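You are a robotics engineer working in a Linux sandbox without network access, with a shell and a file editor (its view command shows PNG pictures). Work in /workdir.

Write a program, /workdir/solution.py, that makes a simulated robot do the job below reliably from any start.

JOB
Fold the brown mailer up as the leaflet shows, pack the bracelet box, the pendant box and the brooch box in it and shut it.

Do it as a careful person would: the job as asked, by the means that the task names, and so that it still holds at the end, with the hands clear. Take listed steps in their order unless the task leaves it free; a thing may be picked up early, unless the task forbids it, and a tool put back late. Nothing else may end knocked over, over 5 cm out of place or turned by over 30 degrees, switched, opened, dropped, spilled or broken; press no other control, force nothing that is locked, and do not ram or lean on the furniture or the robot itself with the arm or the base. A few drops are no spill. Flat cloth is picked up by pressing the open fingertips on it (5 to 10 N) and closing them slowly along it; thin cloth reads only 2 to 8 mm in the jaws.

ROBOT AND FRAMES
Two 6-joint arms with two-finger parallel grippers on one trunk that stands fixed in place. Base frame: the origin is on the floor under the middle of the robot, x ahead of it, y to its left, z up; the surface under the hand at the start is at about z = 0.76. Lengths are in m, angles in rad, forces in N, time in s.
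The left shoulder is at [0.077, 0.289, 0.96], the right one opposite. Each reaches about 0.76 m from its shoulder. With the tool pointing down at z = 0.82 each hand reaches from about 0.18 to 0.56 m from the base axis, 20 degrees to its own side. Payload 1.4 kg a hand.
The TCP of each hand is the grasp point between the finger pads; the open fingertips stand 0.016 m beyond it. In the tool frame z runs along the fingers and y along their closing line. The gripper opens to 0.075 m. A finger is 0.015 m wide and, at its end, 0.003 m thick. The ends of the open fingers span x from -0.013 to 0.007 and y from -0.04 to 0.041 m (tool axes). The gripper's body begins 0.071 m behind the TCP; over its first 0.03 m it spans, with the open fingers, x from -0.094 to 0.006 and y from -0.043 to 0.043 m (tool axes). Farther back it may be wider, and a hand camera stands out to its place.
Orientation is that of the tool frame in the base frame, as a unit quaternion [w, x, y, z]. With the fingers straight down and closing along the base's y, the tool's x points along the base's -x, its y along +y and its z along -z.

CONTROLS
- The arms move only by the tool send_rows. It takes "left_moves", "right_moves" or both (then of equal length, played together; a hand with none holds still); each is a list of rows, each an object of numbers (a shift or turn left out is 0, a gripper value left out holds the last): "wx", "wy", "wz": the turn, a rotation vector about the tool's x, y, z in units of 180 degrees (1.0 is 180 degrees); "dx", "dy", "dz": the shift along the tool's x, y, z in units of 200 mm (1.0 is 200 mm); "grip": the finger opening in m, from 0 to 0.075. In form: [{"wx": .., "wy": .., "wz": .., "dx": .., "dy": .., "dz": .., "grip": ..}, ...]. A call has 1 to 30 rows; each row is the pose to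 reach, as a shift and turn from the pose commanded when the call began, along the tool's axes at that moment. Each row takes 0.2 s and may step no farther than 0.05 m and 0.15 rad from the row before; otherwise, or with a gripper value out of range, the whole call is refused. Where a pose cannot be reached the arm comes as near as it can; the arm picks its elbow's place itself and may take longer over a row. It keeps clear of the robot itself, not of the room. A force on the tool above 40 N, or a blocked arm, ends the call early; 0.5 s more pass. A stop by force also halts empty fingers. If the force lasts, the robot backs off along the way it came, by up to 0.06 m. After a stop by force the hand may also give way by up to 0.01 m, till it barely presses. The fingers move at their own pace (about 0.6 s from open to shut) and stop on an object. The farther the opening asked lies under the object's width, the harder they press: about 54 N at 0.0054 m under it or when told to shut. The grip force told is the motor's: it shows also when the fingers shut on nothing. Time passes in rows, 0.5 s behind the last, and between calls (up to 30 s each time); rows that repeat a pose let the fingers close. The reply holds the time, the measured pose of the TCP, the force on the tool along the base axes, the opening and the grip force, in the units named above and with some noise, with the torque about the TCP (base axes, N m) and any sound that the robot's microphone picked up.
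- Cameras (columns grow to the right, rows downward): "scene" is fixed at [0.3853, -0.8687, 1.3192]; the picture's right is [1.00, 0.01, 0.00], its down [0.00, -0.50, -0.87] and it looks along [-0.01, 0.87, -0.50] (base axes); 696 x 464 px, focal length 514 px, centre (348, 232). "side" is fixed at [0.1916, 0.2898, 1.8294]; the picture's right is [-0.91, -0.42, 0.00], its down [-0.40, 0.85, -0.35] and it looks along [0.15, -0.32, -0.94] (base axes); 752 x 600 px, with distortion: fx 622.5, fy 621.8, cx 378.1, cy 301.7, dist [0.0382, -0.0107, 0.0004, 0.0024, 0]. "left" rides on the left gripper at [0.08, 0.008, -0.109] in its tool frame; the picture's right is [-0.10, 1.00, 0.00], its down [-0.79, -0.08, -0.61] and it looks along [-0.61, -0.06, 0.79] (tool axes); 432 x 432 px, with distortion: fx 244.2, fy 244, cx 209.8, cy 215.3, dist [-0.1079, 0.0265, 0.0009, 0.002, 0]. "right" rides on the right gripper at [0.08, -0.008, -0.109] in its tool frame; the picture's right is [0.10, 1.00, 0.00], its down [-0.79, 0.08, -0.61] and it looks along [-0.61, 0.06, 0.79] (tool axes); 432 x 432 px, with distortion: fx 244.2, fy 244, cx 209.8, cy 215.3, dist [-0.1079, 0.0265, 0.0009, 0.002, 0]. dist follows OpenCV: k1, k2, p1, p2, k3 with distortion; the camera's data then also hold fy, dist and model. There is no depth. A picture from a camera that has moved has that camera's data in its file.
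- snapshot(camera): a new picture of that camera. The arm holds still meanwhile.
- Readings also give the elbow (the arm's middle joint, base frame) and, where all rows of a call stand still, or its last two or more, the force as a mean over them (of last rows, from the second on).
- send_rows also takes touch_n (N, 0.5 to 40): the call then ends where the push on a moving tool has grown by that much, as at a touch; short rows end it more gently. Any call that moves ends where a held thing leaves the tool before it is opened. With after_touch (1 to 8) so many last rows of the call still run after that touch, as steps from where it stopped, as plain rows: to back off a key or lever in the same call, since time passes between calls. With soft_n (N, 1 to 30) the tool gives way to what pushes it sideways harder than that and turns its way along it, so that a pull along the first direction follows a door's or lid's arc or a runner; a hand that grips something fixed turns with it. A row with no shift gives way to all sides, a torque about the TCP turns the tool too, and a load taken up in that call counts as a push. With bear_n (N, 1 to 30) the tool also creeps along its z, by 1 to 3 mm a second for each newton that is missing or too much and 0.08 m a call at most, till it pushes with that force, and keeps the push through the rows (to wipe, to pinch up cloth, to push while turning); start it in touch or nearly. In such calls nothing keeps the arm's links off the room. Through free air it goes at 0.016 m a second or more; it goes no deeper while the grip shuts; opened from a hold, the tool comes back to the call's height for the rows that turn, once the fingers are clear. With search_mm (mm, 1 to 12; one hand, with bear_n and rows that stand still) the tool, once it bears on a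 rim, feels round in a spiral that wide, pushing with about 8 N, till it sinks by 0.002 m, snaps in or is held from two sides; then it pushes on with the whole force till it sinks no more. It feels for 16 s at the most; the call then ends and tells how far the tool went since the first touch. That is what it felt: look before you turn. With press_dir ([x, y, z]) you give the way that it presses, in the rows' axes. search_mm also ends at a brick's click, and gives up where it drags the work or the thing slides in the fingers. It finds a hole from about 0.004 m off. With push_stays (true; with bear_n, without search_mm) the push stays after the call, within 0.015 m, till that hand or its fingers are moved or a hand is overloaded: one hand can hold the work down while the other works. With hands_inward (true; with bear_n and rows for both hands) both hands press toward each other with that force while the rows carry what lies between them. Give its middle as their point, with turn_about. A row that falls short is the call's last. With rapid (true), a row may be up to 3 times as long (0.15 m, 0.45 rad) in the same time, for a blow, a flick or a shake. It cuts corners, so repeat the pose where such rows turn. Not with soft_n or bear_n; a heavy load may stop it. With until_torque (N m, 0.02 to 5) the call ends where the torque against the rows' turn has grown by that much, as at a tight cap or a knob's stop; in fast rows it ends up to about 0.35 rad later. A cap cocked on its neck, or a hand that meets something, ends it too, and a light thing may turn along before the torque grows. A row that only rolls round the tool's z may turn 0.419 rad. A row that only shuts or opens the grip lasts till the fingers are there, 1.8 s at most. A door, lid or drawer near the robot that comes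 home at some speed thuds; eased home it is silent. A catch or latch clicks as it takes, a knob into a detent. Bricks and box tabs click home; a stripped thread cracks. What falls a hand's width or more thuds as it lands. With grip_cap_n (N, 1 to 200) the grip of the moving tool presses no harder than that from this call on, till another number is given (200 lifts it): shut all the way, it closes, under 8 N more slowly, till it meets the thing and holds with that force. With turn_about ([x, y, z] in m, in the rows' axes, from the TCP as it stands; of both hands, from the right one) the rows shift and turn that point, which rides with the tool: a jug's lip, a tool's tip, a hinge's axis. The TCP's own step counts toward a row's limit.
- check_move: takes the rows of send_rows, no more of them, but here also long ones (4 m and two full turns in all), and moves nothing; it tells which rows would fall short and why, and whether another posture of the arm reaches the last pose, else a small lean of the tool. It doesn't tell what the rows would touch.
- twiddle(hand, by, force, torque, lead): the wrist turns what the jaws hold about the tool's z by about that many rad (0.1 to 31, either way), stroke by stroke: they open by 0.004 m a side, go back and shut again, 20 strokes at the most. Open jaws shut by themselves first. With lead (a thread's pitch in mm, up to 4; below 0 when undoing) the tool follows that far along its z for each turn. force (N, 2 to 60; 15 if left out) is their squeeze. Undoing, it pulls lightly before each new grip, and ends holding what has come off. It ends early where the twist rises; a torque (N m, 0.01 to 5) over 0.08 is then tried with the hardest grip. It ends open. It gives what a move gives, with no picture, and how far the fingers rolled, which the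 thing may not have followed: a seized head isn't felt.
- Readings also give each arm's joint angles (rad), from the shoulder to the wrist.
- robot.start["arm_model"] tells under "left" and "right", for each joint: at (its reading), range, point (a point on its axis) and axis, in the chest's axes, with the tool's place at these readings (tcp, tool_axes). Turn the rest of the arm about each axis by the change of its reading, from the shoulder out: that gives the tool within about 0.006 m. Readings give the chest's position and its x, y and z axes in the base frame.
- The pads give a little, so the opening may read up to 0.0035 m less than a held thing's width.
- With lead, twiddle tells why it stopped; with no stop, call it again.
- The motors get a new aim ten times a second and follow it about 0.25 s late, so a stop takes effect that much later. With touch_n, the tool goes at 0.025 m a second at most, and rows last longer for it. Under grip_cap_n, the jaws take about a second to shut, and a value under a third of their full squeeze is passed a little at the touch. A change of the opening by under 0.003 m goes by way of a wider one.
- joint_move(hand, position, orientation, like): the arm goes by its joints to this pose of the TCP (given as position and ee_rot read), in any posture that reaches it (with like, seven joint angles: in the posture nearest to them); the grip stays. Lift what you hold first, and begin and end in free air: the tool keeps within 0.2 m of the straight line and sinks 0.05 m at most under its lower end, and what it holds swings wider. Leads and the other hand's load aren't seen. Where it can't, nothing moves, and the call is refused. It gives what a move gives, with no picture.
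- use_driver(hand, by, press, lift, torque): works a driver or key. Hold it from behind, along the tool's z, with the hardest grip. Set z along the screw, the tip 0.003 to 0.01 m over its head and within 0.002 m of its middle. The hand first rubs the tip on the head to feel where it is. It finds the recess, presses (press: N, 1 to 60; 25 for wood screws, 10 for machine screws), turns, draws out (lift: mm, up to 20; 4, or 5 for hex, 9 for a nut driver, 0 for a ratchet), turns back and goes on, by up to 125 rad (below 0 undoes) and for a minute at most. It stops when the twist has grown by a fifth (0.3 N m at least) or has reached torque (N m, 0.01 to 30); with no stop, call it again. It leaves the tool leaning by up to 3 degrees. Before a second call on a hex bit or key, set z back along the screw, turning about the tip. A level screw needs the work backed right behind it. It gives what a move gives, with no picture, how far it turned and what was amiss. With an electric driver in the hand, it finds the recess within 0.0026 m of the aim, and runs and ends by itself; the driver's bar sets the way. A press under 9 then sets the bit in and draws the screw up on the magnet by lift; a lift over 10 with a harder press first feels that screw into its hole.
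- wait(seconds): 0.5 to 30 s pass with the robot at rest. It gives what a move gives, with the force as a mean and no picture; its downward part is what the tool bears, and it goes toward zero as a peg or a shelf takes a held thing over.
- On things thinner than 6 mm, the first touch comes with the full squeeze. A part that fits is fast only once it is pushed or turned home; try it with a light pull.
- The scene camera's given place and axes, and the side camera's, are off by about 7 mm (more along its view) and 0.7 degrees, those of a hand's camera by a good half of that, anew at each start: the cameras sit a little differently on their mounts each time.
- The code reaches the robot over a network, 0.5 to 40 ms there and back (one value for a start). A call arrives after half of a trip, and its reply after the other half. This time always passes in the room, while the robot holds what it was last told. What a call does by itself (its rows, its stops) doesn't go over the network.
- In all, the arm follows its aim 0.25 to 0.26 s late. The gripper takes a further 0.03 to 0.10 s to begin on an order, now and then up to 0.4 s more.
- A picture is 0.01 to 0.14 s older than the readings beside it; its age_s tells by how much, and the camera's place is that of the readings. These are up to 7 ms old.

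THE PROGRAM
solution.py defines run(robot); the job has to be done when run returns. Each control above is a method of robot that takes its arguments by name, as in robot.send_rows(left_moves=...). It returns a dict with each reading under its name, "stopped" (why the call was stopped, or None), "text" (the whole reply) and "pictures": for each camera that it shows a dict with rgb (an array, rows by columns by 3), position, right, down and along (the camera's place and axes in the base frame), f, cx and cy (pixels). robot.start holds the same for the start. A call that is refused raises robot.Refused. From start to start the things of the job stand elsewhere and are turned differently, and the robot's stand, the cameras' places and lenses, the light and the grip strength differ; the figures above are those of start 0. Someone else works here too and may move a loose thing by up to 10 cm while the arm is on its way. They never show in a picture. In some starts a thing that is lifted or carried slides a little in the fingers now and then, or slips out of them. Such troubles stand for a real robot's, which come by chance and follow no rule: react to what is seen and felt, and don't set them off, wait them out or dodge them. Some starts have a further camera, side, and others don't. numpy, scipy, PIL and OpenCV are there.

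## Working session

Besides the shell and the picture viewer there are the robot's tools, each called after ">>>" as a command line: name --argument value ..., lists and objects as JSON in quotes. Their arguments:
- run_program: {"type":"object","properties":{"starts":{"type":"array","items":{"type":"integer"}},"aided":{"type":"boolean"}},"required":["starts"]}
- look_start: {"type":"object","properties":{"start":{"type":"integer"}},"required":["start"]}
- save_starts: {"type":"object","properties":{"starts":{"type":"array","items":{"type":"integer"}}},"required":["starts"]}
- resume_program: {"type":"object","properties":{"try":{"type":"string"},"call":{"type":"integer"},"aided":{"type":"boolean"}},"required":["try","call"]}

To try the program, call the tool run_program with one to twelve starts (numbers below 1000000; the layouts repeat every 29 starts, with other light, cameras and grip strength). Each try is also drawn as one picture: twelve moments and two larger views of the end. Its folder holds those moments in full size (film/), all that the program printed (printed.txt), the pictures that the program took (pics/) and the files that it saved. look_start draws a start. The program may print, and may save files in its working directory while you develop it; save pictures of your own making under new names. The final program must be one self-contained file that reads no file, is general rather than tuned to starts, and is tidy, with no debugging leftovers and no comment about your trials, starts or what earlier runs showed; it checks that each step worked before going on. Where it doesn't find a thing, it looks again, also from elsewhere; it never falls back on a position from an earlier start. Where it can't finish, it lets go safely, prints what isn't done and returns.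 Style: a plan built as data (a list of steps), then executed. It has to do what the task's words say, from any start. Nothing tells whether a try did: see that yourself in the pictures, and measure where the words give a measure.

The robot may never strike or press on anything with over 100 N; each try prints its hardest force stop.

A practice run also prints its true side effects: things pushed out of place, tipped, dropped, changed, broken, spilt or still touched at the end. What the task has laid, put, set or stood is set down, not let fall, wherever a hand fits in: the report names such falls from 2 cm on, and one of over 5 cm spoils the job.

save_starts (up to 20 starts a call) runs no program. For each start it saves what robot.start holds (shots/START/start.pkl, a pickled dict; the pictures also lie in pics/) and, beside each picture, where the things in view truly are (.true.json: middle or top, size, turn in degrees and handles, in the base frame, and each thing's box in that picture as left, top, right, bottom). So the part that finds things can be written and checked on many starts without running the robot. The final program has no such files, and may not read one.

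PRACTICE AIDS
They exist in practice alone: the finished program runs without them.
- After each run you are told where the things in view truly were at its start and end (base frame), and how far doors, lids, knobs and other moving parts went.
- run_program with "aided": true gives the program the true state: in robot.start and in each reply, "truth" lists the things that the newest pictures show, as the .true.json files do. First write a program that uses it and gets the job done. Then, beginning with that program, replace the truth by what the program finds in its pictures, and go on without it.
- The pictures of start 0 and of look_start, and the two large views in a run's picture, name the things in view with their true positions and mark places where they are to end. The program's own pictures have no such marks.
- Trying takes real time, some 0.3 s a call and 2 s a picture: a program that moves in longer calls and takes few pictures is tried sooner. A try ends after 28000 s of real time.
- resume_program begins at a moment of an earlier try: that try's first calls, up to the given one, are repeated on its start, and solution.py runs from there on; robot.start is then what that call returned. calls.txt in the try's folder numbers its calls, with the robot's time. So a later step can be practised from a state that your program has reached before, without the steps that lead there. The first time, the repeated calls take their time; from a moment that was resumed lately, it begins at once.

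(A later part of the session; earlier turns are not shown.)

>>> run_program --starts '[0,5,7,14,16,27]' --aided true

```text
start 0: the program ran to its end; ended at 977 s after 556 calls; force stops 0; side effects: none; picture: runs/069_start0/film.png
truly, at the start (base frame, m): brown mailer middle [0.397, 0.096, 0.761], turned -93.0 degrees; bracelet box middle [0.285, -0.262, 0.769], turned -148.0 degrees; brown mailer inside top [0.401, 0.095, 0.763], turned -93.0 degrees; pendant box middle [0.448, -0.231, 0.769], turned 4.0 degrees; brooch box middle [0.523, -0.143, 0.769], turned -72.0 degrees; brown mailer front wall middle [0.295, 0.1, 0.761], turned to 0.0 degrees (shut 90.0, open 0.0); brown mailer left front ear middle [0.303, 0.235, 0.761], turned to -0.0 degrees (shut 90.0, open 0.0); brown mailer right front ear middle [0.29, -0.034, 0.761], turned to -0.0 degrees (shut 90.0, open 0.0); brown mailer left outer wall middle [0.404, 0.239, 0.761], turned to 0.0 degrees (shut 90.0, open 0.0); brown mailer right outer wall middle [0.39, -0.048, 0.761], turned to 0.0 degrees (shut 90.0, open 0.0); brown mailer right inner wall middle [0.386, -0.125, 0.761], turned to 0.0 degrees (shut 90.0, open 0.0); brown mailer back wall middle [0.499, 0.091, 0.761], turned to -0.0 degrees (shut 90.0, open 0.0); brown mailer left wall top middle [0.406, 0.278, 0.761], turned to 0.0 degrees (shut 90.0, open 0.0); brown mailer right wall top middle [0.388, -0.087, 0.761], turned to 0.0 degrees (shut 90.0, open 0.0); brown mailer left back ear middle [0.504, 0.226, 0.761], turned to 0.0 degrees (shut 90.0, open 0.0); brown mailer right back ear middle [0.491, -0.044, 0.761], turned to 0.0 degrees (shut 90.0, open 0.0)
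truly, at the end (base frame, m): brown mailer middle [0.427, 0.119, 0.761], turned -90.0 degrees; bracelet box middle [0.465, 0.117, 0.772], turned -90.0 degrees; brown mailer inside top [0.431, 0.119, 0.763], turned -90.0 degrees; pendant box middle [0.446, -0.241, 0.769], turned 50.0 degrees; brooch box middle [0.566, -0.18, 0.769], turned -130.0 degrees; brown mailer left lid wing middle [0.498, 0.243, 0.898], turned to 0.7 degrees (shut 90.0, open 0.0); brown mailer right lid wing middle [0.499, -0.004, 0.898], turned to -0.4 degrees (shut 90.0, open 0.0); brown mailer left wall top middle [0.427, 0.224, 0.832], turned to 92.6 degrees (shut 90.0, open 0.0); brown mailer right wall top middle [0.427, 0.014, 0.833], turned to 88.7 degrees (shut 90.0, open 0.0); brown mailer tuck flap middle [0.502, 0.119, 0.994], turned to 0.0 degrees (shut 90.0, open 0.0); brown mailer left front ear middle [0.388, 0.224, 0.798], turned to 89.6 degrees (shut 90.0, open 0.0); brown mailer right front ear middle [0.388, 0.014, 0.798], turned to 89.6 degrees (shut 90.0, open 0.0); brown mailer left outer wall middle [0.427, 0.228, 0.797], turned to 89.6 degrees (shut 90.0, open 0.0); brown mailer left inner wall middle [0.427, 0.221, 0.797], turned to 86.8 degrees (shut 90.0, open 0.0); brown mailer right outer wall middle [0.427, 0.011, 0.797], turned to 89.6 degrees (shut 90.0, open 0.0); brown mailer right inner wall middle [0.427, 0.018, 0.798], turned to 90.8 degrees (shut 90.0, open 0.0)
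truly, parts that move: brown mailer front wall turns from 90 (shut) to 0 (open) degrees: 0 at the start, 0 to 152.2 on the way, 86.1 at the end; brown mailer left front ear turns from 90 (shut) to 0 (open) degrees: -0 at the start, -42 to 157.5 on the way, 89.6 at the end; brown mailer right front ear turns from 90 (shut) to 0 (open) degrees: -0 at the start, -47.9 to 155 on the way, 89.6 at the end; brown mailer left outer wall turns from 90 (shut) to 0 (open) degrees: 0 at the start, -0.1 to 90.4 on the way, 89.6 at the end; brown mailer right outer wall turns from 90 (shut) to 0 (open) degrees: 0 at the start, -0.1 to 90.3 on the way, 89.6 at the end; brown mailer right inner wall turns from 90 (shut) to 0 (open) degrees: 0 at the start, -0.5 to 107.9 on the way, 90.8 at the end; brown mailer back wall turns from 90 (shut) to 0 (open) degrees: -0 at the start, -0 to 160.7 on the way, 87.5 at the end; brown mailer left wall top turns from 90 (shut) to 0 (open) degrees: 0 at the start, 0 to 99.5 on the way, 92.6 at the end

start 5: the program ran to its end; ended at 831 s after 478 calls; force stops 0; side effects: none; picture: runs/069_start5/film.png
truly, at the start (base frame, m): brown mailer middle [0.383, 0.129, 0.761], turned -98.0 degrees; bracelet box middle [0.332, -0.202, 0.769], turned 156.0 degrees; brown mailer inside top [0.387, 0.128, 0.763], turned -98.0 degrees; pendant box middle [0.534, -0.173, 0.769], turned -10.0 degrees; brooch box middle [0.64, -0.115, 0.769], turned -15.0 degrees; brown mailer right front ear middle [0.264, 0.009, 0.761], turned to -0.0 degrees (shut 90.0, open 0.0); brown mailer front wall middle [0.282, 0.143, 0.761], turned to 0.0 degrees (shut 90.0, open 0.0); brown mailer right outer wall middle [0.363, -0.014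, 0.761], turned to 0.0 degrees (shut 90.0, open 0.0); brown mailer right wall top middle [0.357, -0.052, 0.761], turned to 0.0 degrees (shut 90.0, open 0.0); brown mailer right inner wall middle [0.352, -0.09, 0.761], turned to 0.0 degrees (shut 90.0, open 0.0); brown mailer left front ear middle [0.302, 0.277, 0.761], turned to -0.0 degrees (shut 90.0, open 0.0); brown mailer right back ear middle [0.464, -0.019, 0.761], turned to 0.0 degrees (shut 90.0, open 0.0); brown mailer back wall middle [0.484, 0.115, 0.761], turned to -0.0 degrees (shut 90.0, open 0.0); brown mailer left outer wall middle [0.403, 0.272, 0.761], turned to 0.0 degrees (shut 90.0, open 0.0); brown mailer left wall top middle [0.408, 0.31, 0.761], turned to 0.0 degrees (shut 90.0, open 0.0); brown mailer left back ear middle [0.501, 0.249, 0.761], turned to 0.0 degrees (shut 90.0, open 0.0)
truly, at the end (base frame, m): brown mailer middle [0.406, 0.123, 0.761], turned -90.0 degrees; bracelet box middle [0.422, 0.067, 0.814], turned -104.0 degrees; brown mailer inside top [0.41, 0.123, 0.763], turned -90.0 degrees; pendant box middle [0.433, -0.221, 0.769], turned 51.0 degrees; brooch box middle [0.64, -0.115, 0.769], turned -15.0 degrees; brown mailer right lid wing middle [0.481, 0.0, 0.898], turned to 0.1 degrees (shut 90.0, open 0.0); brown mailer left lid wing middle [0.479, 0.247, 0.898], turned to 3.0 degrees (shut 90.0, open 0.0); brown mailer right wall top middle [0.407, 0.018, 0.832], turned to 93.3 degrees (shut 90.0, open 0.0); brown mailer left wall top middle [0.406, 0.228, 0.833], turned to 89.9 degrees (shut 90.0, open 0.0); brown mailer tuck flap middle [0.486, 0.123, 0.994], turned to 0.0 degrees (shut 90.0, open 0.0); brown mailer right front ear middle [0.368, 0.018, 0.798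], turned to 89.6 degrees (shut 90.0, open 0.0); brown mailer left front ear middle [0.367, 0.228, 0.798], turned to 89.6 degrees (shut 90.0, open 0.0); brown mailer right outer wall middle [0.407, 0.014, 0.797], turned to 89.6 degrees (shut 90.0, open 0.0); brown mailer right inner wall middle [0.407, 0.022, 0.797], turned to 86.1 degrees (shut 90.0, open 0.0); brown mailer left outer wall middle [0.406, 0.231, 0.797], turned to 89.6 degrees (shut 90.0, open 0.0); brown mailer left inner wall middle [0.406, 0.224, 0.798], turned to 89.5 degrees (shut 90.0, open 0.0)
truly, parts that move: brown mailer right front ear turns from 90 (shut) to 0 (open) degrees: -0 at the start, -46.1 to 153 on the way, 89.6 at the end; brown mailer front wall turns from 90 (shut) to 0 (open) degrees: 0 at the start, 0 to 151.7 on the way, 85.9 at the end; brown mailer right outer wall turns from 90 (shut) to 0 (open) degrees: 0 at the start, -0.1 to 90.3 on the way, 89.6 at the end; brown mailer right wall top turns from 90 (shut) to 0 (open) degrees: 0 at the start, 0 to 98.9 on the way, 93.3 at the end; brown mailer right inner wall turns from 90 (shut) to 0 (open) degrees: 0 at the start, -0.4 to 109 on the way, 86.1 at the end; brown mailer left front ear turns from 90 (shut) to 0 (open) degrees: -0 at the start, -39.2 to 153.7 on the way, 89.6 at the end; brown mailer right back ear turns from 90 (shut) to 0 (open) degrees: 0 at the start, -70.2 to 156.1 on the way, 89.6 at the end; brown mailer back wall turns from 90 (shut) to 0 (open) degrees: -0 at the start, -0 to 158.8 on the way, 86.4 at the end

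start 7: the program ran to its end; ended at 929 s after 522 calls; force stops 0; side effects: none; picture: runs/069_start7/film.png
truly, at the start (base frame, m): brown mailer middle [0.423, 0.034, 0.761], turned -109.0 degrees; bracelet box middle [0.39, -0.381, 0.769], turned -99.0 degrees; brown mailer inside top [0.427, 0.033, 0.763], turned -109.0 degrees; pendant box middle [0.591, -0.266, 0.769], turned 63.0 degrees; brooch box middle [0.476, -0.246, 0.769], turned 68.0 degrees; brown mailer front wall middle [0.327, 0.067, 0.761], turned to 0.0 degrees (shut 90.0, open 0.0); brown mailer right front ear middle [0.285, -0.062, 0.761], turned to -0.0 degrees (shut 90.0, open 0.0); brown mailer right outer wall middle [0.378, -0.102, 0.761], turned to 0.0 degrees (shut 90.0, open 0.0); brown mailer right wall top middle [0.365, -0.139, 0.761], turned to 0.0 degrees (shut 90.0, open 0.0); brown mailer left front ear middle [0.371, 0.194, 0.761], turned to -0.0 degrees (shut 90.0, open 0.0); brown mailer right inner wall middle [0.353, -0.175, 0.761], turned to 0.0 degrees (shut 90.0, open 0.0); brown mailer left outer wall middle [0.469, 0.171, 0.761], turned to 0.0 degrees (shut 90.0, open 0.0); brown mailer back wall middle [0.52, 0.002, 0.761], turned to -0.0 degrees (shut 90.0, open 0.0); brown mailer right back ear middle [0.476, -0.126, 0.761], turned to 0.0 degrees (shut 90.0, open 0.0); brown mailer left wall top middle [0.481, 0.208, 0.761], turned to 0.0 degrees (shut 90.0, open 0.0); brown mailer left back ear middle [0.562, 0.13, 0.761], turned to 0.0 degrees (shut 90.0, open 0.0)
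truly, at the end (base frame, m): brown mailer middle [0.407, 0.127, 0.761], turned -90.0 degrees; bracelet box middle [0.496, 0.107, 0.769], turned -90.0 degrees; brown mailer inside top [0.411, 0.127, 0.763], turned -90.0 degrees; pendant box middle [0.395, -0.176, 0.769], turned 50.0 degrees; brooch box middle [0.476, -0.246, 0.769], turned 68.0 degrees; brown mailer right lid wing middle [0.474, 0.003, 0.898], turned to 0.2 degrees (shut 90.0, open 0.0); brown mailer left lid wing middle [0.474, 0.251, 0.898], turned to 0.5 degrees (shut 90.0, open 0.0); brown mailer right wall top middle [0.407, 0.022, 0.833], turned to 88.6 degrees (shut 90.0, open 0.0); brown mailer left wall top middle [0.407, 0.232, 0.832], turned to 90.5 degrees (shut 90.0, open 0.0); brown mailer tuck flap middle [0.471, 0.127, 0.994], turned to 0.5 degrees (shut 90.0, open 0.0); brown mailer right front ear middle [0.369, 0.022, 0.797], turned to 89.6 degrees (shut 90.0, open 0.0); brown mailer right outer wall middle [0.407, 0.019, 0.797], turned to 89.6 degrees (shut 90.0, open 0.0); brown mailer left front ear middle [0.369, 0.232, 0.797], turned to 89.6 degrees (shut 90.0, open 0.0); brown mailer right inner wall middle [0.407, 0.026, 0.798], turned to 90.8 degrees (shut 90.0, open 0.0); brown mailer left outer wall middle [0.407, 0.236, 0.797], turned to 89.6 degrees (shut 90.0, open 0.0); brown mailer left inner wall middle [0.407, 0.229, 0.797], turned to 89.0 degrees (shut 90.0, open 0.0)
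truly, parts that move: brown mailer front wall turns from 90 (shut) to 0 (open) degrees: 0 at the start, 0 to 156.1 on the way, 87.2 at the end; brown mailer right front ear turns from 90 (shut) to 0 (open) degrees: -0 at the start, -61.7 to 155.3 on the way, 89.6 at the end; brown mailer right outer wall turns from 90 (shut) to 0 (open) degrees: 0 at the start, -0.1 to 90.3 on the way, 89.6 at the end; brown mailer right wall top turns from 90 (shut) to 0 (open) degrees: 0 at the start, 0 to 99.4 on the way, 88.6 at the end; brown mailer left front ear turns from 90 (shut) to 0 (open) degrees: -0 at the start, -56 to 156.8 on the way, 89.6 at the end; brown mailer right inner wall turns from 90 (shut) to 0 (open) degrees: 0 at the start, -0.4 to 107.8 on the way, 90.8 at the end; brown mailer left outer wall turns from 90 (shut) to 0 (open) degrees: 0 at the start, -0.1 to 90.3 on the way, 89.6 at the end; brown mailer back wall turns from 90 (shut) to 0 (open) degrees: -0 at the start, -0 to 160.4 on the way, 88.1 at the end

start 14: the program ran to its end; ended at 861 s after 474 calls; force stops 0; side effects: sample mailer on the floor; picture: runs/069_start14/film.png
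truly, at the start (base frame, m): brown mailer middle [0.409, 0.1, 0.761], turned -107.0 degrees; bracelet box middle [0.433, -0.267, 0.769], turned -108.0 degrees; brown mailer inside top [0.413, 0.098, 0.763], turned -107.0 degrees; pendant box middle [0.613, -0.197, 0.769], turned 84.0 degrees; brooch box middle [0.736, -0.108, 0.769], turned 119.0 degrees; brown mailer right inner wall middle [0.345, -0.112, 0.761], turned to 0.0 degrees (shut 90.0, open 0.0); brown mailer right front ear middle [0.273, -0.001, 0.761], turned to -0.0 degrees (shut 90.0, open 0.0); brown mailer front wall middle [0.311, 0.129, 0.761], turned to 0.0 degrees (shut 90.0, open 0.0); brown mailer right wall top middle [0.356, -0.075, 0.761], turned to 0.0 degrees (shut 90.0, open 0.0); brown mailer right outer wall middle [0.367, -0.038, 0.761], turned to 0.0 degrees (shut 90.0, open 0.0); brown mailer right back ear middle [0.466, -0.059, 0.761], turned to 0.0 degrees (shut 90.0, open 0.0); brown mailer left front ear middle [0.351, 0.258, 0.761], turned to -0.0 degrees (shut 90.0, open 0.0); brown mailer back wall middle [0.507, 0.07, 0.761], turned to -0.0 degrees (shut 90.0, open 0.0); brown mailer left outer wall middle [0.45, 0.237, 0.761], turned to 0.0 degrees (shut 90.0, open 0.0); brown mailer right lid wing middle [0.568, -0.078, 0.761], turned to 0.0 degrees (shut 90.0, open 0.0); brown mailer left wall top middle [0.462, 0.275, 0.761], turned to 0.0 degrees (shut 90.0, open 0.0)
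truly, at the end (base frame, m): brown mailer middle [0.518, 0.082, 0.073], turned -9.0 degrees; bracelet box middle [0.465, 0.106, 0.769], turned -94.0 degrees; pendant box middle [0.613, -0.197, 0.769], turned 84.0 degrees; brooch box middle [0.736, -0.108, 0.769], turned 119.0 degrees
truly, parts that move: brown mailer right inner wall turns from 90 (shut) to 0 (open) degrees: 0 at the start, -0.5 to 109.6 on the way, 89.2 at the end; brown mailer right front ear turns from 90 (shut) to 0 (open) degrees: -0 at the start, -63.6 to 156.2 on the way, 89.6 at the end; brown mailer front wall turns from 90 (shut) to 0 (open) degrees: 0 at the start, 0 to 156.7 on the way, 88.9 at the end; brown mailer right wall top turns from 90 (shut) to 0 (open) degrees: 0 at the start, 0 to 99.5 on the way, 90.3 at the end; brown mailer right outer wall turns from 90 (shut) to 0 (open) degrees: 0 at the start, -0.1 to 90.3 on the way, 89.6 at the end; brown mailer right back ear turns from 90 (shut) to 0 (open) degrees: 0 at the start, -75.5 to 158.9 on the way, 89.6 at the end; brown mailer left front ear turns from 90 (shut) to 0 (open) degrees: -0 at the start, -58.1 to 155.2 on the way, 89.6 at the end; brown mailer back wall turns from 90 (shut) to 0 (open) degrees: -0 at the start, -0 to 160.5 on the way, 91.1 at the end

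start 16: the program ran to its end; ended at 916 s after 526 calls; force stops 0; side effects: none; picture: runs/069_start16/film.png
truly, at the start (base frame, m): brown mailer middle [0.403, 0.167, 0.761], turned -87.0 degrees; bracelet box middle [0.458, -0.196, 0.769], turned 158.0 degrees; brown mailer inside top [0.407, 0.167, 0.763], turned -87.0 degrees; pendant box middle [0.615, -0.215, 0.769], turned 154.0 degrees; brooch box middle [0.654, -0.071, 0.769], turned -132.0 degrees; brown mailer front wall middle [0.301, 0.161, 0.761], turned to 0.0 degrees (shut 90.0, open 0.0); brown mailer right front ear middle [0.31, 0.027, 0.761], turned to -0.0 degrees (shut 90.0, open 0.0); brown mailer left front ear middle [0.295, 0.296, 0.761], turned to -0.0 degrees (shut 90.0, open 0.0); earbud case lid middle [0.485, -0.579, 0.788], turned to -0.0 degrees (shut 0.0, open 105.0); phone middle [0.468, -0.573, 0.765], turned -144.0 degrees; brown mailer right outer wall middle [0.411, 0.023, 0.761], turned to 0.0 degrees (shut 90.0, open 0.0); earbud case middle [0.485, -0.58, 0.776], turned -105.0 degrees; brown mailer left outer wall middle [0.395, 0.311, 0.761], turned to 0.0 degrees (shut 90.0, open 0.0); brown mailer right wall top middle [0.413, -0.016, 0.761], turned to 0.0 degrees (shut 90.0, open 0.0); brown mailer back wall middle [0.505, 0.173, 0.761], turned to -0.0 degrees (shut 90.0, open 0.0); brown mailer left wall top middle [0.393, 0.35, 0.761], turned to 0.0 degrees (shut 90.0, open 0.0)
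truly, at the end (base frame, m): brown mailer middle [0.423, 0.12, 0.761], turned -89.0 degrees; bracelet box middle [0.457, 0.12, 0.772], turned -89.0 degrees; brown mailer inside top [0.427, 0.12, 0.763], turned -89.0 degrees; pendant box middle [0.467, -0.203, 0.769], turned -130.0 degrees; brooch box middle [0.343, -0.242, 0.769], turned -130.0 degrees; brown mailer right lid wing middle [0.502, -0.002, 0.898], turned to 0.1 degrees (shut 90.0, open 0.0); brown mailer left lid wing middle [0.497, 0.245, 0.898], turned to 0.6 degrees (shut 90.0, open 0.0); brown mailer right wall top middle [0.426, 0.015, 0.832], turned to 94.6 degrees (shut 90.0, open 0.0); brown mailer left wall top middle [0.421, 0.225, 0.833], turned to 85.7 degrees (shut 90.0, open 0.0); brown mailer tuck flap middle [0.507, 0.122, 0.994], turned to 0.0 degrees (shut 90.0, open 0.0); brown mailer right front ear middle [0.387, 0.014, 0.797], turned to 89.6 degrees (shut 90.0, open 0.0); brown mailer right outer wall middle [0.426, 0.011, 0.797], turned to 89.6 degrees (shut 90.0, open 0.0); brown mailer left front ear middle [0.383, 0.224, 0.797], turned to 89.6 degrees (shut 90.0, open 0.0); brown mailer right inner wall middle [0.426, 0.019, 0.797], turned to 84.8 degrees (shut 90.0, open 0.0); brown mailer left outer wall middle [0.421, 0.228, 0.797], turned to 89.6 degrees (shut 90.0, open 0.0); brown mailer left inner wall middle [0.421, 0.221, 0.798], turned to 93.7 degrees (shut 90.0, open 0.0)
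truly, parts that move: brown mailer front wall turns from 90 (shut) to 0 (open) degrees: 0 at the start, 0 to 156 on the way, 86.8 at the end; brown mailer right front ear turns from 90 (shut) to 0 (open) degrees: -0 at the start, -61.4 to 155.1 on the way, 89.6 at the end; brown mailer left front ear turns from 90 (shut) to 0 (open) degrees: -0 at the start, -56.4 to 155.5 on the way, 89.6 at the end; earbud case lid turns from 0 (shut) to 105 (open) degrees: -0 at the start, -0 to -0 on the way, -0 at the end; brown mailer right outer wall turns from 90 (shut) to 0 (open) degrees: 0 at the start, 0 to 90.3 on the way, 89.6 at the end; brown mailer left outer wall turns from 90 (shut) to 0 (open) degrees: 0 at the start, -0.1 to 90.3 on the way, 89.6 at the end; brown mailer right wall top turns from 90 (shut) to 0 (open) degrees: 0 at the start, 0 to 99.3 on the way, 94.6 at the end; brown mailer back wall turns from 90 (shut) to 0 (open) degrees: -0 at the start, -0 to 161.2 on the way, 86 at the end

start 27: the program ran to its end; ended at 945 s after 523 calls; force stops 0; side effects: none; picture: runs/069_start27/film.png
truly, at the start (base frame, m): brown mailer middle [0.421, 0.142, 0.761], turned -94.0 degrees; bracelet box middle [0.236, -0.221, 0.769], turned -96.0 degrees; brown mailer inside top [0.425, 0.142, 0.763], turned -94.0 degrees; pendant box middle [0.34, -0.196, 0.769], turned -116.0 degrees; brooch box middle [0.554, -0.189, 0.769], turned -12.0 degrees; brown mailer front wall middle [0.32, 0.148, 0.761], turned to 0.0 degrees (shut 90.0, open 0.0); brown mailer right front ear middle [0.312, 0.014, 0.761], turned to -0.0 degrees (shut 90.0, open 0.0); brown mailer right outer wall middle [0.412, -0.002, 0.761], turned to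 0.0 degrees (shut 90.0, open 0.0); brown mailer right wall top middle [0.409, -0.041, 0.761], turned to 0.0 degrees (shut 90.0, open 0.0); brown mailer left front ear middle [0.329, 0.283, 0.761], turned to -0.0 degrees (shut 90.0, open 0.0); brown mailer right inner wall middle [0.407, -0.079, 0.761], turned to 0.0 degrees (shut 90.0, open 0.0); brown mailer back wall middle [0.523, 0.135, 0.761], turned to -0.0 degrees (shut 90.0, open 0.0); brown mailer left outer wall middle [0.43, 0.285, 0.761], turned to 0.0 degrees (shut 90.0, open 0.0); brown mailer right back ear middle [0.513, 0.001, 0.761], turned to 0.0 degrees (shut 90.0, open 0.0); brown mailer left wall top middle [0.433, 0.324, 0.761], turned to 0.0 degrees (shut 90.0, open 0.0); brown mailer left back ear middle [0.53, 0.27, 0.761], turned to 0.0 degrees (shut 90.0, open 0.0)
truly, at the end (base frame, m): brown mailer middle [0.408, 0.12, 0.761], turned -92.0 degrees; bracelet box middle [0.452, 0.119, 0.772], turned -92.0 degrees; brown mailer inside top [0.412, 0.119, 0.763], turned -92.0 degrees; pendant box middle [0.389, 0.142, 0.772], turned -90.0 degrees; brooch box middle [0.434, -0.225, 0.769], turned 50.0 degrees; brown mailer right lid wing middle [0.48, -0.007, 0.898], turned to 0.1 degrees (shut 90.0, open 0.0); brown mailer left lid wing middle [0.487, 0.241, 0.898], turned to 0.9 degrees (shut 90.0, open 0.0); brown mailer right wall top middle [0.405, 0.014, 0.833], turned to 87.7 degrees (shut 90.0, open 0.0); brown mailer left wall top middle [0.412, 0.225, 0.833], turned to 88.0 degrees (shut 90.0, open 0.0); brown mailer tuck flap middle [0.49, 0.117, 0.994], turned to 0.0 degrees (shut 90.0, open 0.0); brown mailer left front ear middle [0.373, 0.226, 0.798], turned to 89.6 degrees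 (shut 90.0, open 0.0); brown mailer right front ear middle [0.366, 0.016, 0.798], turned to 89.6 degrees (shut 90.0, open 0.0); brown mailer right outer wall middle [0.405, 0.011, 0.797], turned to 89.6 degrees (shut 90.0, open 0.0); brown mailer right inner wall middle [0.405, 0.018, 0.798], turned to 91.7 degrees (shut 90.0, open 0.0); brown mailer left outer wall middle [0.412, 0.228, 0.797], turned to 89.6 degrees (shut 90.0, open 0.0); brown mailer left inner wall middle [0.412, 0.221, 0.798], turned to 91.4 degrees (shut 90.0, open 0.0)
truly, parts that move: brown mailer front wall turns from 90 (shut) to 0 (open) degrees: 0 at the start, 0 to 151.7 on the way, 85.7 at the end; brown mailer right front ear turns from 90 (shut) to 0 (open) degrees: -0 at the start, -46 to 156.4 on the way, 89.6 at the end; brown mailer right outer wall turns from 90 (shut) to 0 (open) degrees: 0 at the start, -0.1 to 90.3 on the way, 89.6 at the end; brown mailer right wall top turns from 90 (shut) to 0 (open) degrees: 0 at the start, 0 to 98.8 on the way, 87.7 at the end; brown mailer left front ear turns from 90 (shut) to 0 (open) degrees: -0 at the start, -40 to 157.2 on the way, 89.6 at the end; brown mailer right inner wall turns from 90 (shut) to 0 (open) degrees: 0 at the start, -0.2 to 112.6 on the way, 91.7 at the end; brown mailer back wall turns from 90 (shut) to 0 (open) degrees: -0 at the start, -0 to 161.1 on the way, 86.3 at the end; brown mailer left outer wall turns from 90 (shut) to 0 (open) degrees: 0 at the start, -0.1 to 90.3 on the way, 89.6 at the end
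```

```bash
cd /workdir; cat > dev/s.sh <<'E'
# s.sh run : one line per start with steps and resulting angles
for d in /workdir/runs/$1_*; do echo "[$(basename $d)] $(grep -E '^==|##|Trouble|FAIL|Error|STOP|leant|thud|^end' $d/out.txt | sed -E 's/^== ([0-9]+) t[0-9]+ \[[^]]*\]/@\1/; s/^[0-9]+ ## /|/; s/ the / /g; s/Trouble while trying to [^:]*:/!!/; s/ +TEXT//' | cut -c1-70 | tr '\n' ' ' | tr -s ' ')"; done
E
sh dev/s.sh 069
```

```text
[069_start0] @7 |move boxes out of way @23 |move boxes out of way @39 @60 bw=1 |lift a lid wing @89 llw=30 |raise back wall @117 bw=88 l=3 lbe=-42 llw=0 rbe=-42 @137 l=1 |raise front wall @166 fw=90 lfe=-22 rfe=-25 @189 |fold left ears in @212 fw=86 lfe=91 lbe=92 |fold right ears in @235 rfe=90 rbe=91 @255 |raise left side @280 low=38 lwt=40 |roll left side in 290 STOP stopped in row 3 (left hand): held thing left tool; comman [1 @309 lbe=90 low=90 lwt=94 liw=85 |raise right side @334 row=38 rwt=39 |roll right side in @365 bw=84 l=9 row=90 rwt=89 riw=91 @376 |pack bracelet box 380 STOP stopped in row 5 (right hand): force on tool changed by as mu !! an arm was stopped: stopped in row 5 (right hand): force on tool ch @388 |pack bracelet box !! bracelet box is no longer where it was. @396 |pack bracelet box @412 |pack pendant box @428 |pack pendant box @444 |pack pendant box @460 |pack pendant box @476 |pack pendant box @492 |pack pendant box @508 |pack pendant box @524 |pack pendant box @540 |pack pendant box @556 FAILED 556 could not pack pendant box ['execute'] end clock 977 real 1770 cpu 60 
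[069_start14] @7 |move boxes out of way @23 @46 bw=1 @67 l=-2 |lift a lid wing @95 l=0 llw=29 |raise back wall @124 bw=87 l=4 lbe=-42 llw=2 rbe=-42 @143 bw=83 l=0 @162 bw=87 |raise front wall @192 fw=93 lfe=-32 rfe=-35 |fold left ears in @216 fw=89 bw=89 lfe=90 lbe=90 |fold right ears in @240 bw=87 rfe=90 rbe=92 @259 |raise left side @283 low=38 lwt=40 |roll left side in @310 low=90 lwt=93 liw=86 |raise right side @333 row=38 rwt=38 |roll right side in @358 bw=84 l=9 rbe=90 row=90 rwt=90 riw=89 |pack bracelet box 372 heard: thud, thud, thud @375 bw=91 l=0 tf=-74 !! left hand has no card between its fingers. @386 !! left hand has no card between its fingers. @397 !! left hand has no card between its fingers. @408 !! left hand has no card between its fingers. @419 !! left hand has no card between its fingers. @430 !! left hand has no card between its fingers. @441 !! left hand has no card between its fingers. @452 !! left hand has no card between its fingers. @463 !! left hand has no card between its fingers. @474 FAILED 474 could not pack pendant box ['execute'] end clock 861 real 1615 cpu 47 
[069_start16] @7 |move boxes out of way !! bracelet box is no longer where it was. @14 |move boxes out of way @30 |move boxes out of way @46 @68 bw=1 l=-2 |lift a lid wing @100 l=0 llw=28 |raise back wall @130 bw=87 l=2 lbe=-44 llw=0 rbe=-44 @149 bw=84 l=-3 lbe=-40 @169 bw=86 l=-1 |raise front wall @198 fw=92 lfe=-31 rfe=-34 |fold left ears in @222 fw=88 bw=88 lfe=90 lbe=88 |fold right ears in @247 bw=85 rfe=90 rbe=88 |raise left side @271 low=38 lwt=39 |roll left side in @298 low=90 lwt=86 liw=93 |raise right side @326 row=38 rwt=38 |roll right side in 336 STOP stopped in row 4 (right hand): held thing left tool; comma [- @355 bw=88 l=-4 row=90 rwt=95 riw=85 @366 |pack bracelet box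 @382 |pack pendant box @398 |pack pendant box @414 |pack pendant box @430 |pack pendant box @446 |pack pendant box @462 |pack pendant box @478 |pack pendant box @494 |pack pendant box @510 |pack pendant box @526 FAILED 526 could not pack pendant box ['execute'] end clock 916 real 1744 cpu 54 
[069_start27] @7 |move boxes out of way @23 @44 bw=1 |lift a lid wing @72 llw=28 |raise back wall @102 bw=87 lbe=-43 llw=1 rbe=-43 @126 bw=91 |raise front wall @155 fw=90 lfe=-20 rfe=-24 @180 |fold left ears in @203 fw=85 lfe=91 lbe=87 |fold right ears in @229 rfe=90 rbe=91 |raise left side @255 low=38 lwt=40 |roll left side in @282 bw=86 lbe=90 low=90 lwt=89 liw=91 |raise right side @306 bw=83 l=8 row=38 rwt=38 |roll right side in @334 row=90 rwt=88 riw=92 @345 |pack bracelet box !! bracelet box is no longer where it was. @352 |pack bracelet box @368 |pack pendant box @384 |pack brooch box @400 |pack brooch box @416 |pack brooch box 422 STOP stopped in row 6 (right hand): held thing left tool; comma [- !! an arm was stopped: stopped in row 6 (right hand): held thing left @427 |pack brooch box @443 |pack brooch box @459 |pack brooch box @475 |pack brooch box @491 |pack brooch box @507 |pack brooch box @523 FAILED 523 could not pack brooch box ['execute'] end clock 945 real 1776 cpu 56 
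[069_start5] @7 @27 |lift a lid wing @57 llw=29 |raise back wall @86 bw=85 l=4 lbe=-38 llw=2 rbe=-38 @108 l=1 |raise front wall @139 fw=90 lfe=-20 rfe=-24 |fold left ears in @165 fw=86 lfe=89 lbe=87 |fold right ears in @188 rfe=88 rbe=90 |raise left side @215 low=38 lwt=41 |roll left side in 232 STOP stopped in row 12 (left hand): held thing left tool; comma [0 @251 lbe=90 low=90 lwt=91 liw=88 |raise right side @279 bw=83 l=7 row=38 rwt=39 |roll right side in 289 STOP stopped in row 3 (right hand): held thing left tool; comma [- @308 bw=86 l=0 row=90 rwt=93 riw=86 @319 bw=83 l=7 |pack bracelet box 326 STOP stopped in row 20 (right hand): held thing left tool; comm [- !! an arm was stopped: stopped in row 20 (right hand): held thing left @334 |pack pendant box @350 |pack pendant box @366 |pack pendant box @382 |pack pendant box @398 |pack pendant box @414 |pack pendant box @430 |pack pendant box @446 |pack pendant box @462 |pack pendant box @478 FAILED 478 could not pack pendant box ['execute'] end clock 830 real 1520 cpu 44 
[069_start7] @7 @27 @46 |lift a lid wing @73 llw=28 |raise back wall @100 bw=89 lbe=-42 llw=0 rbe=-42 @122 bw=84 l=-2 |raise front wall @153 fw=93 lfe=-30 rfe=-34 |fold left ears in @176 fw=87 bw=87 lfe=91 lbe=88 |fold right ears in @199 bw=85 rfe=90 rbe=92 @218 bw=88 |raise left side @243 low=38 lwt=40 |roll left side in 252 STOP stopped in row 3 (left hand): held thing left tool; comman [- @271 lbe=90 low=90 lwt=94 liw=86 @282 |raise right side @306 bw=90 l=-7 row=38 rwt=40 @317 |roll right side in @343 row=90 rwt=89 riw=91 @354 |pack bracelet box @371 bw=88 l=4 @382 bw=85 l=10 |pack bracelet box @387 |pack pendant box @403 |pack pendant box @419 |pack pendant box @435 |pack pendant box !! pendant box is no longer where it was. @442 |pack pendant box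 @458 |pack pendant box @474 |pack pendant box @490 |pack pendant box @506 |pack pendant box @522 FAILED 522 could not pack pendant box ['execute'] end clock 929 real 1770 cpu 54 
```

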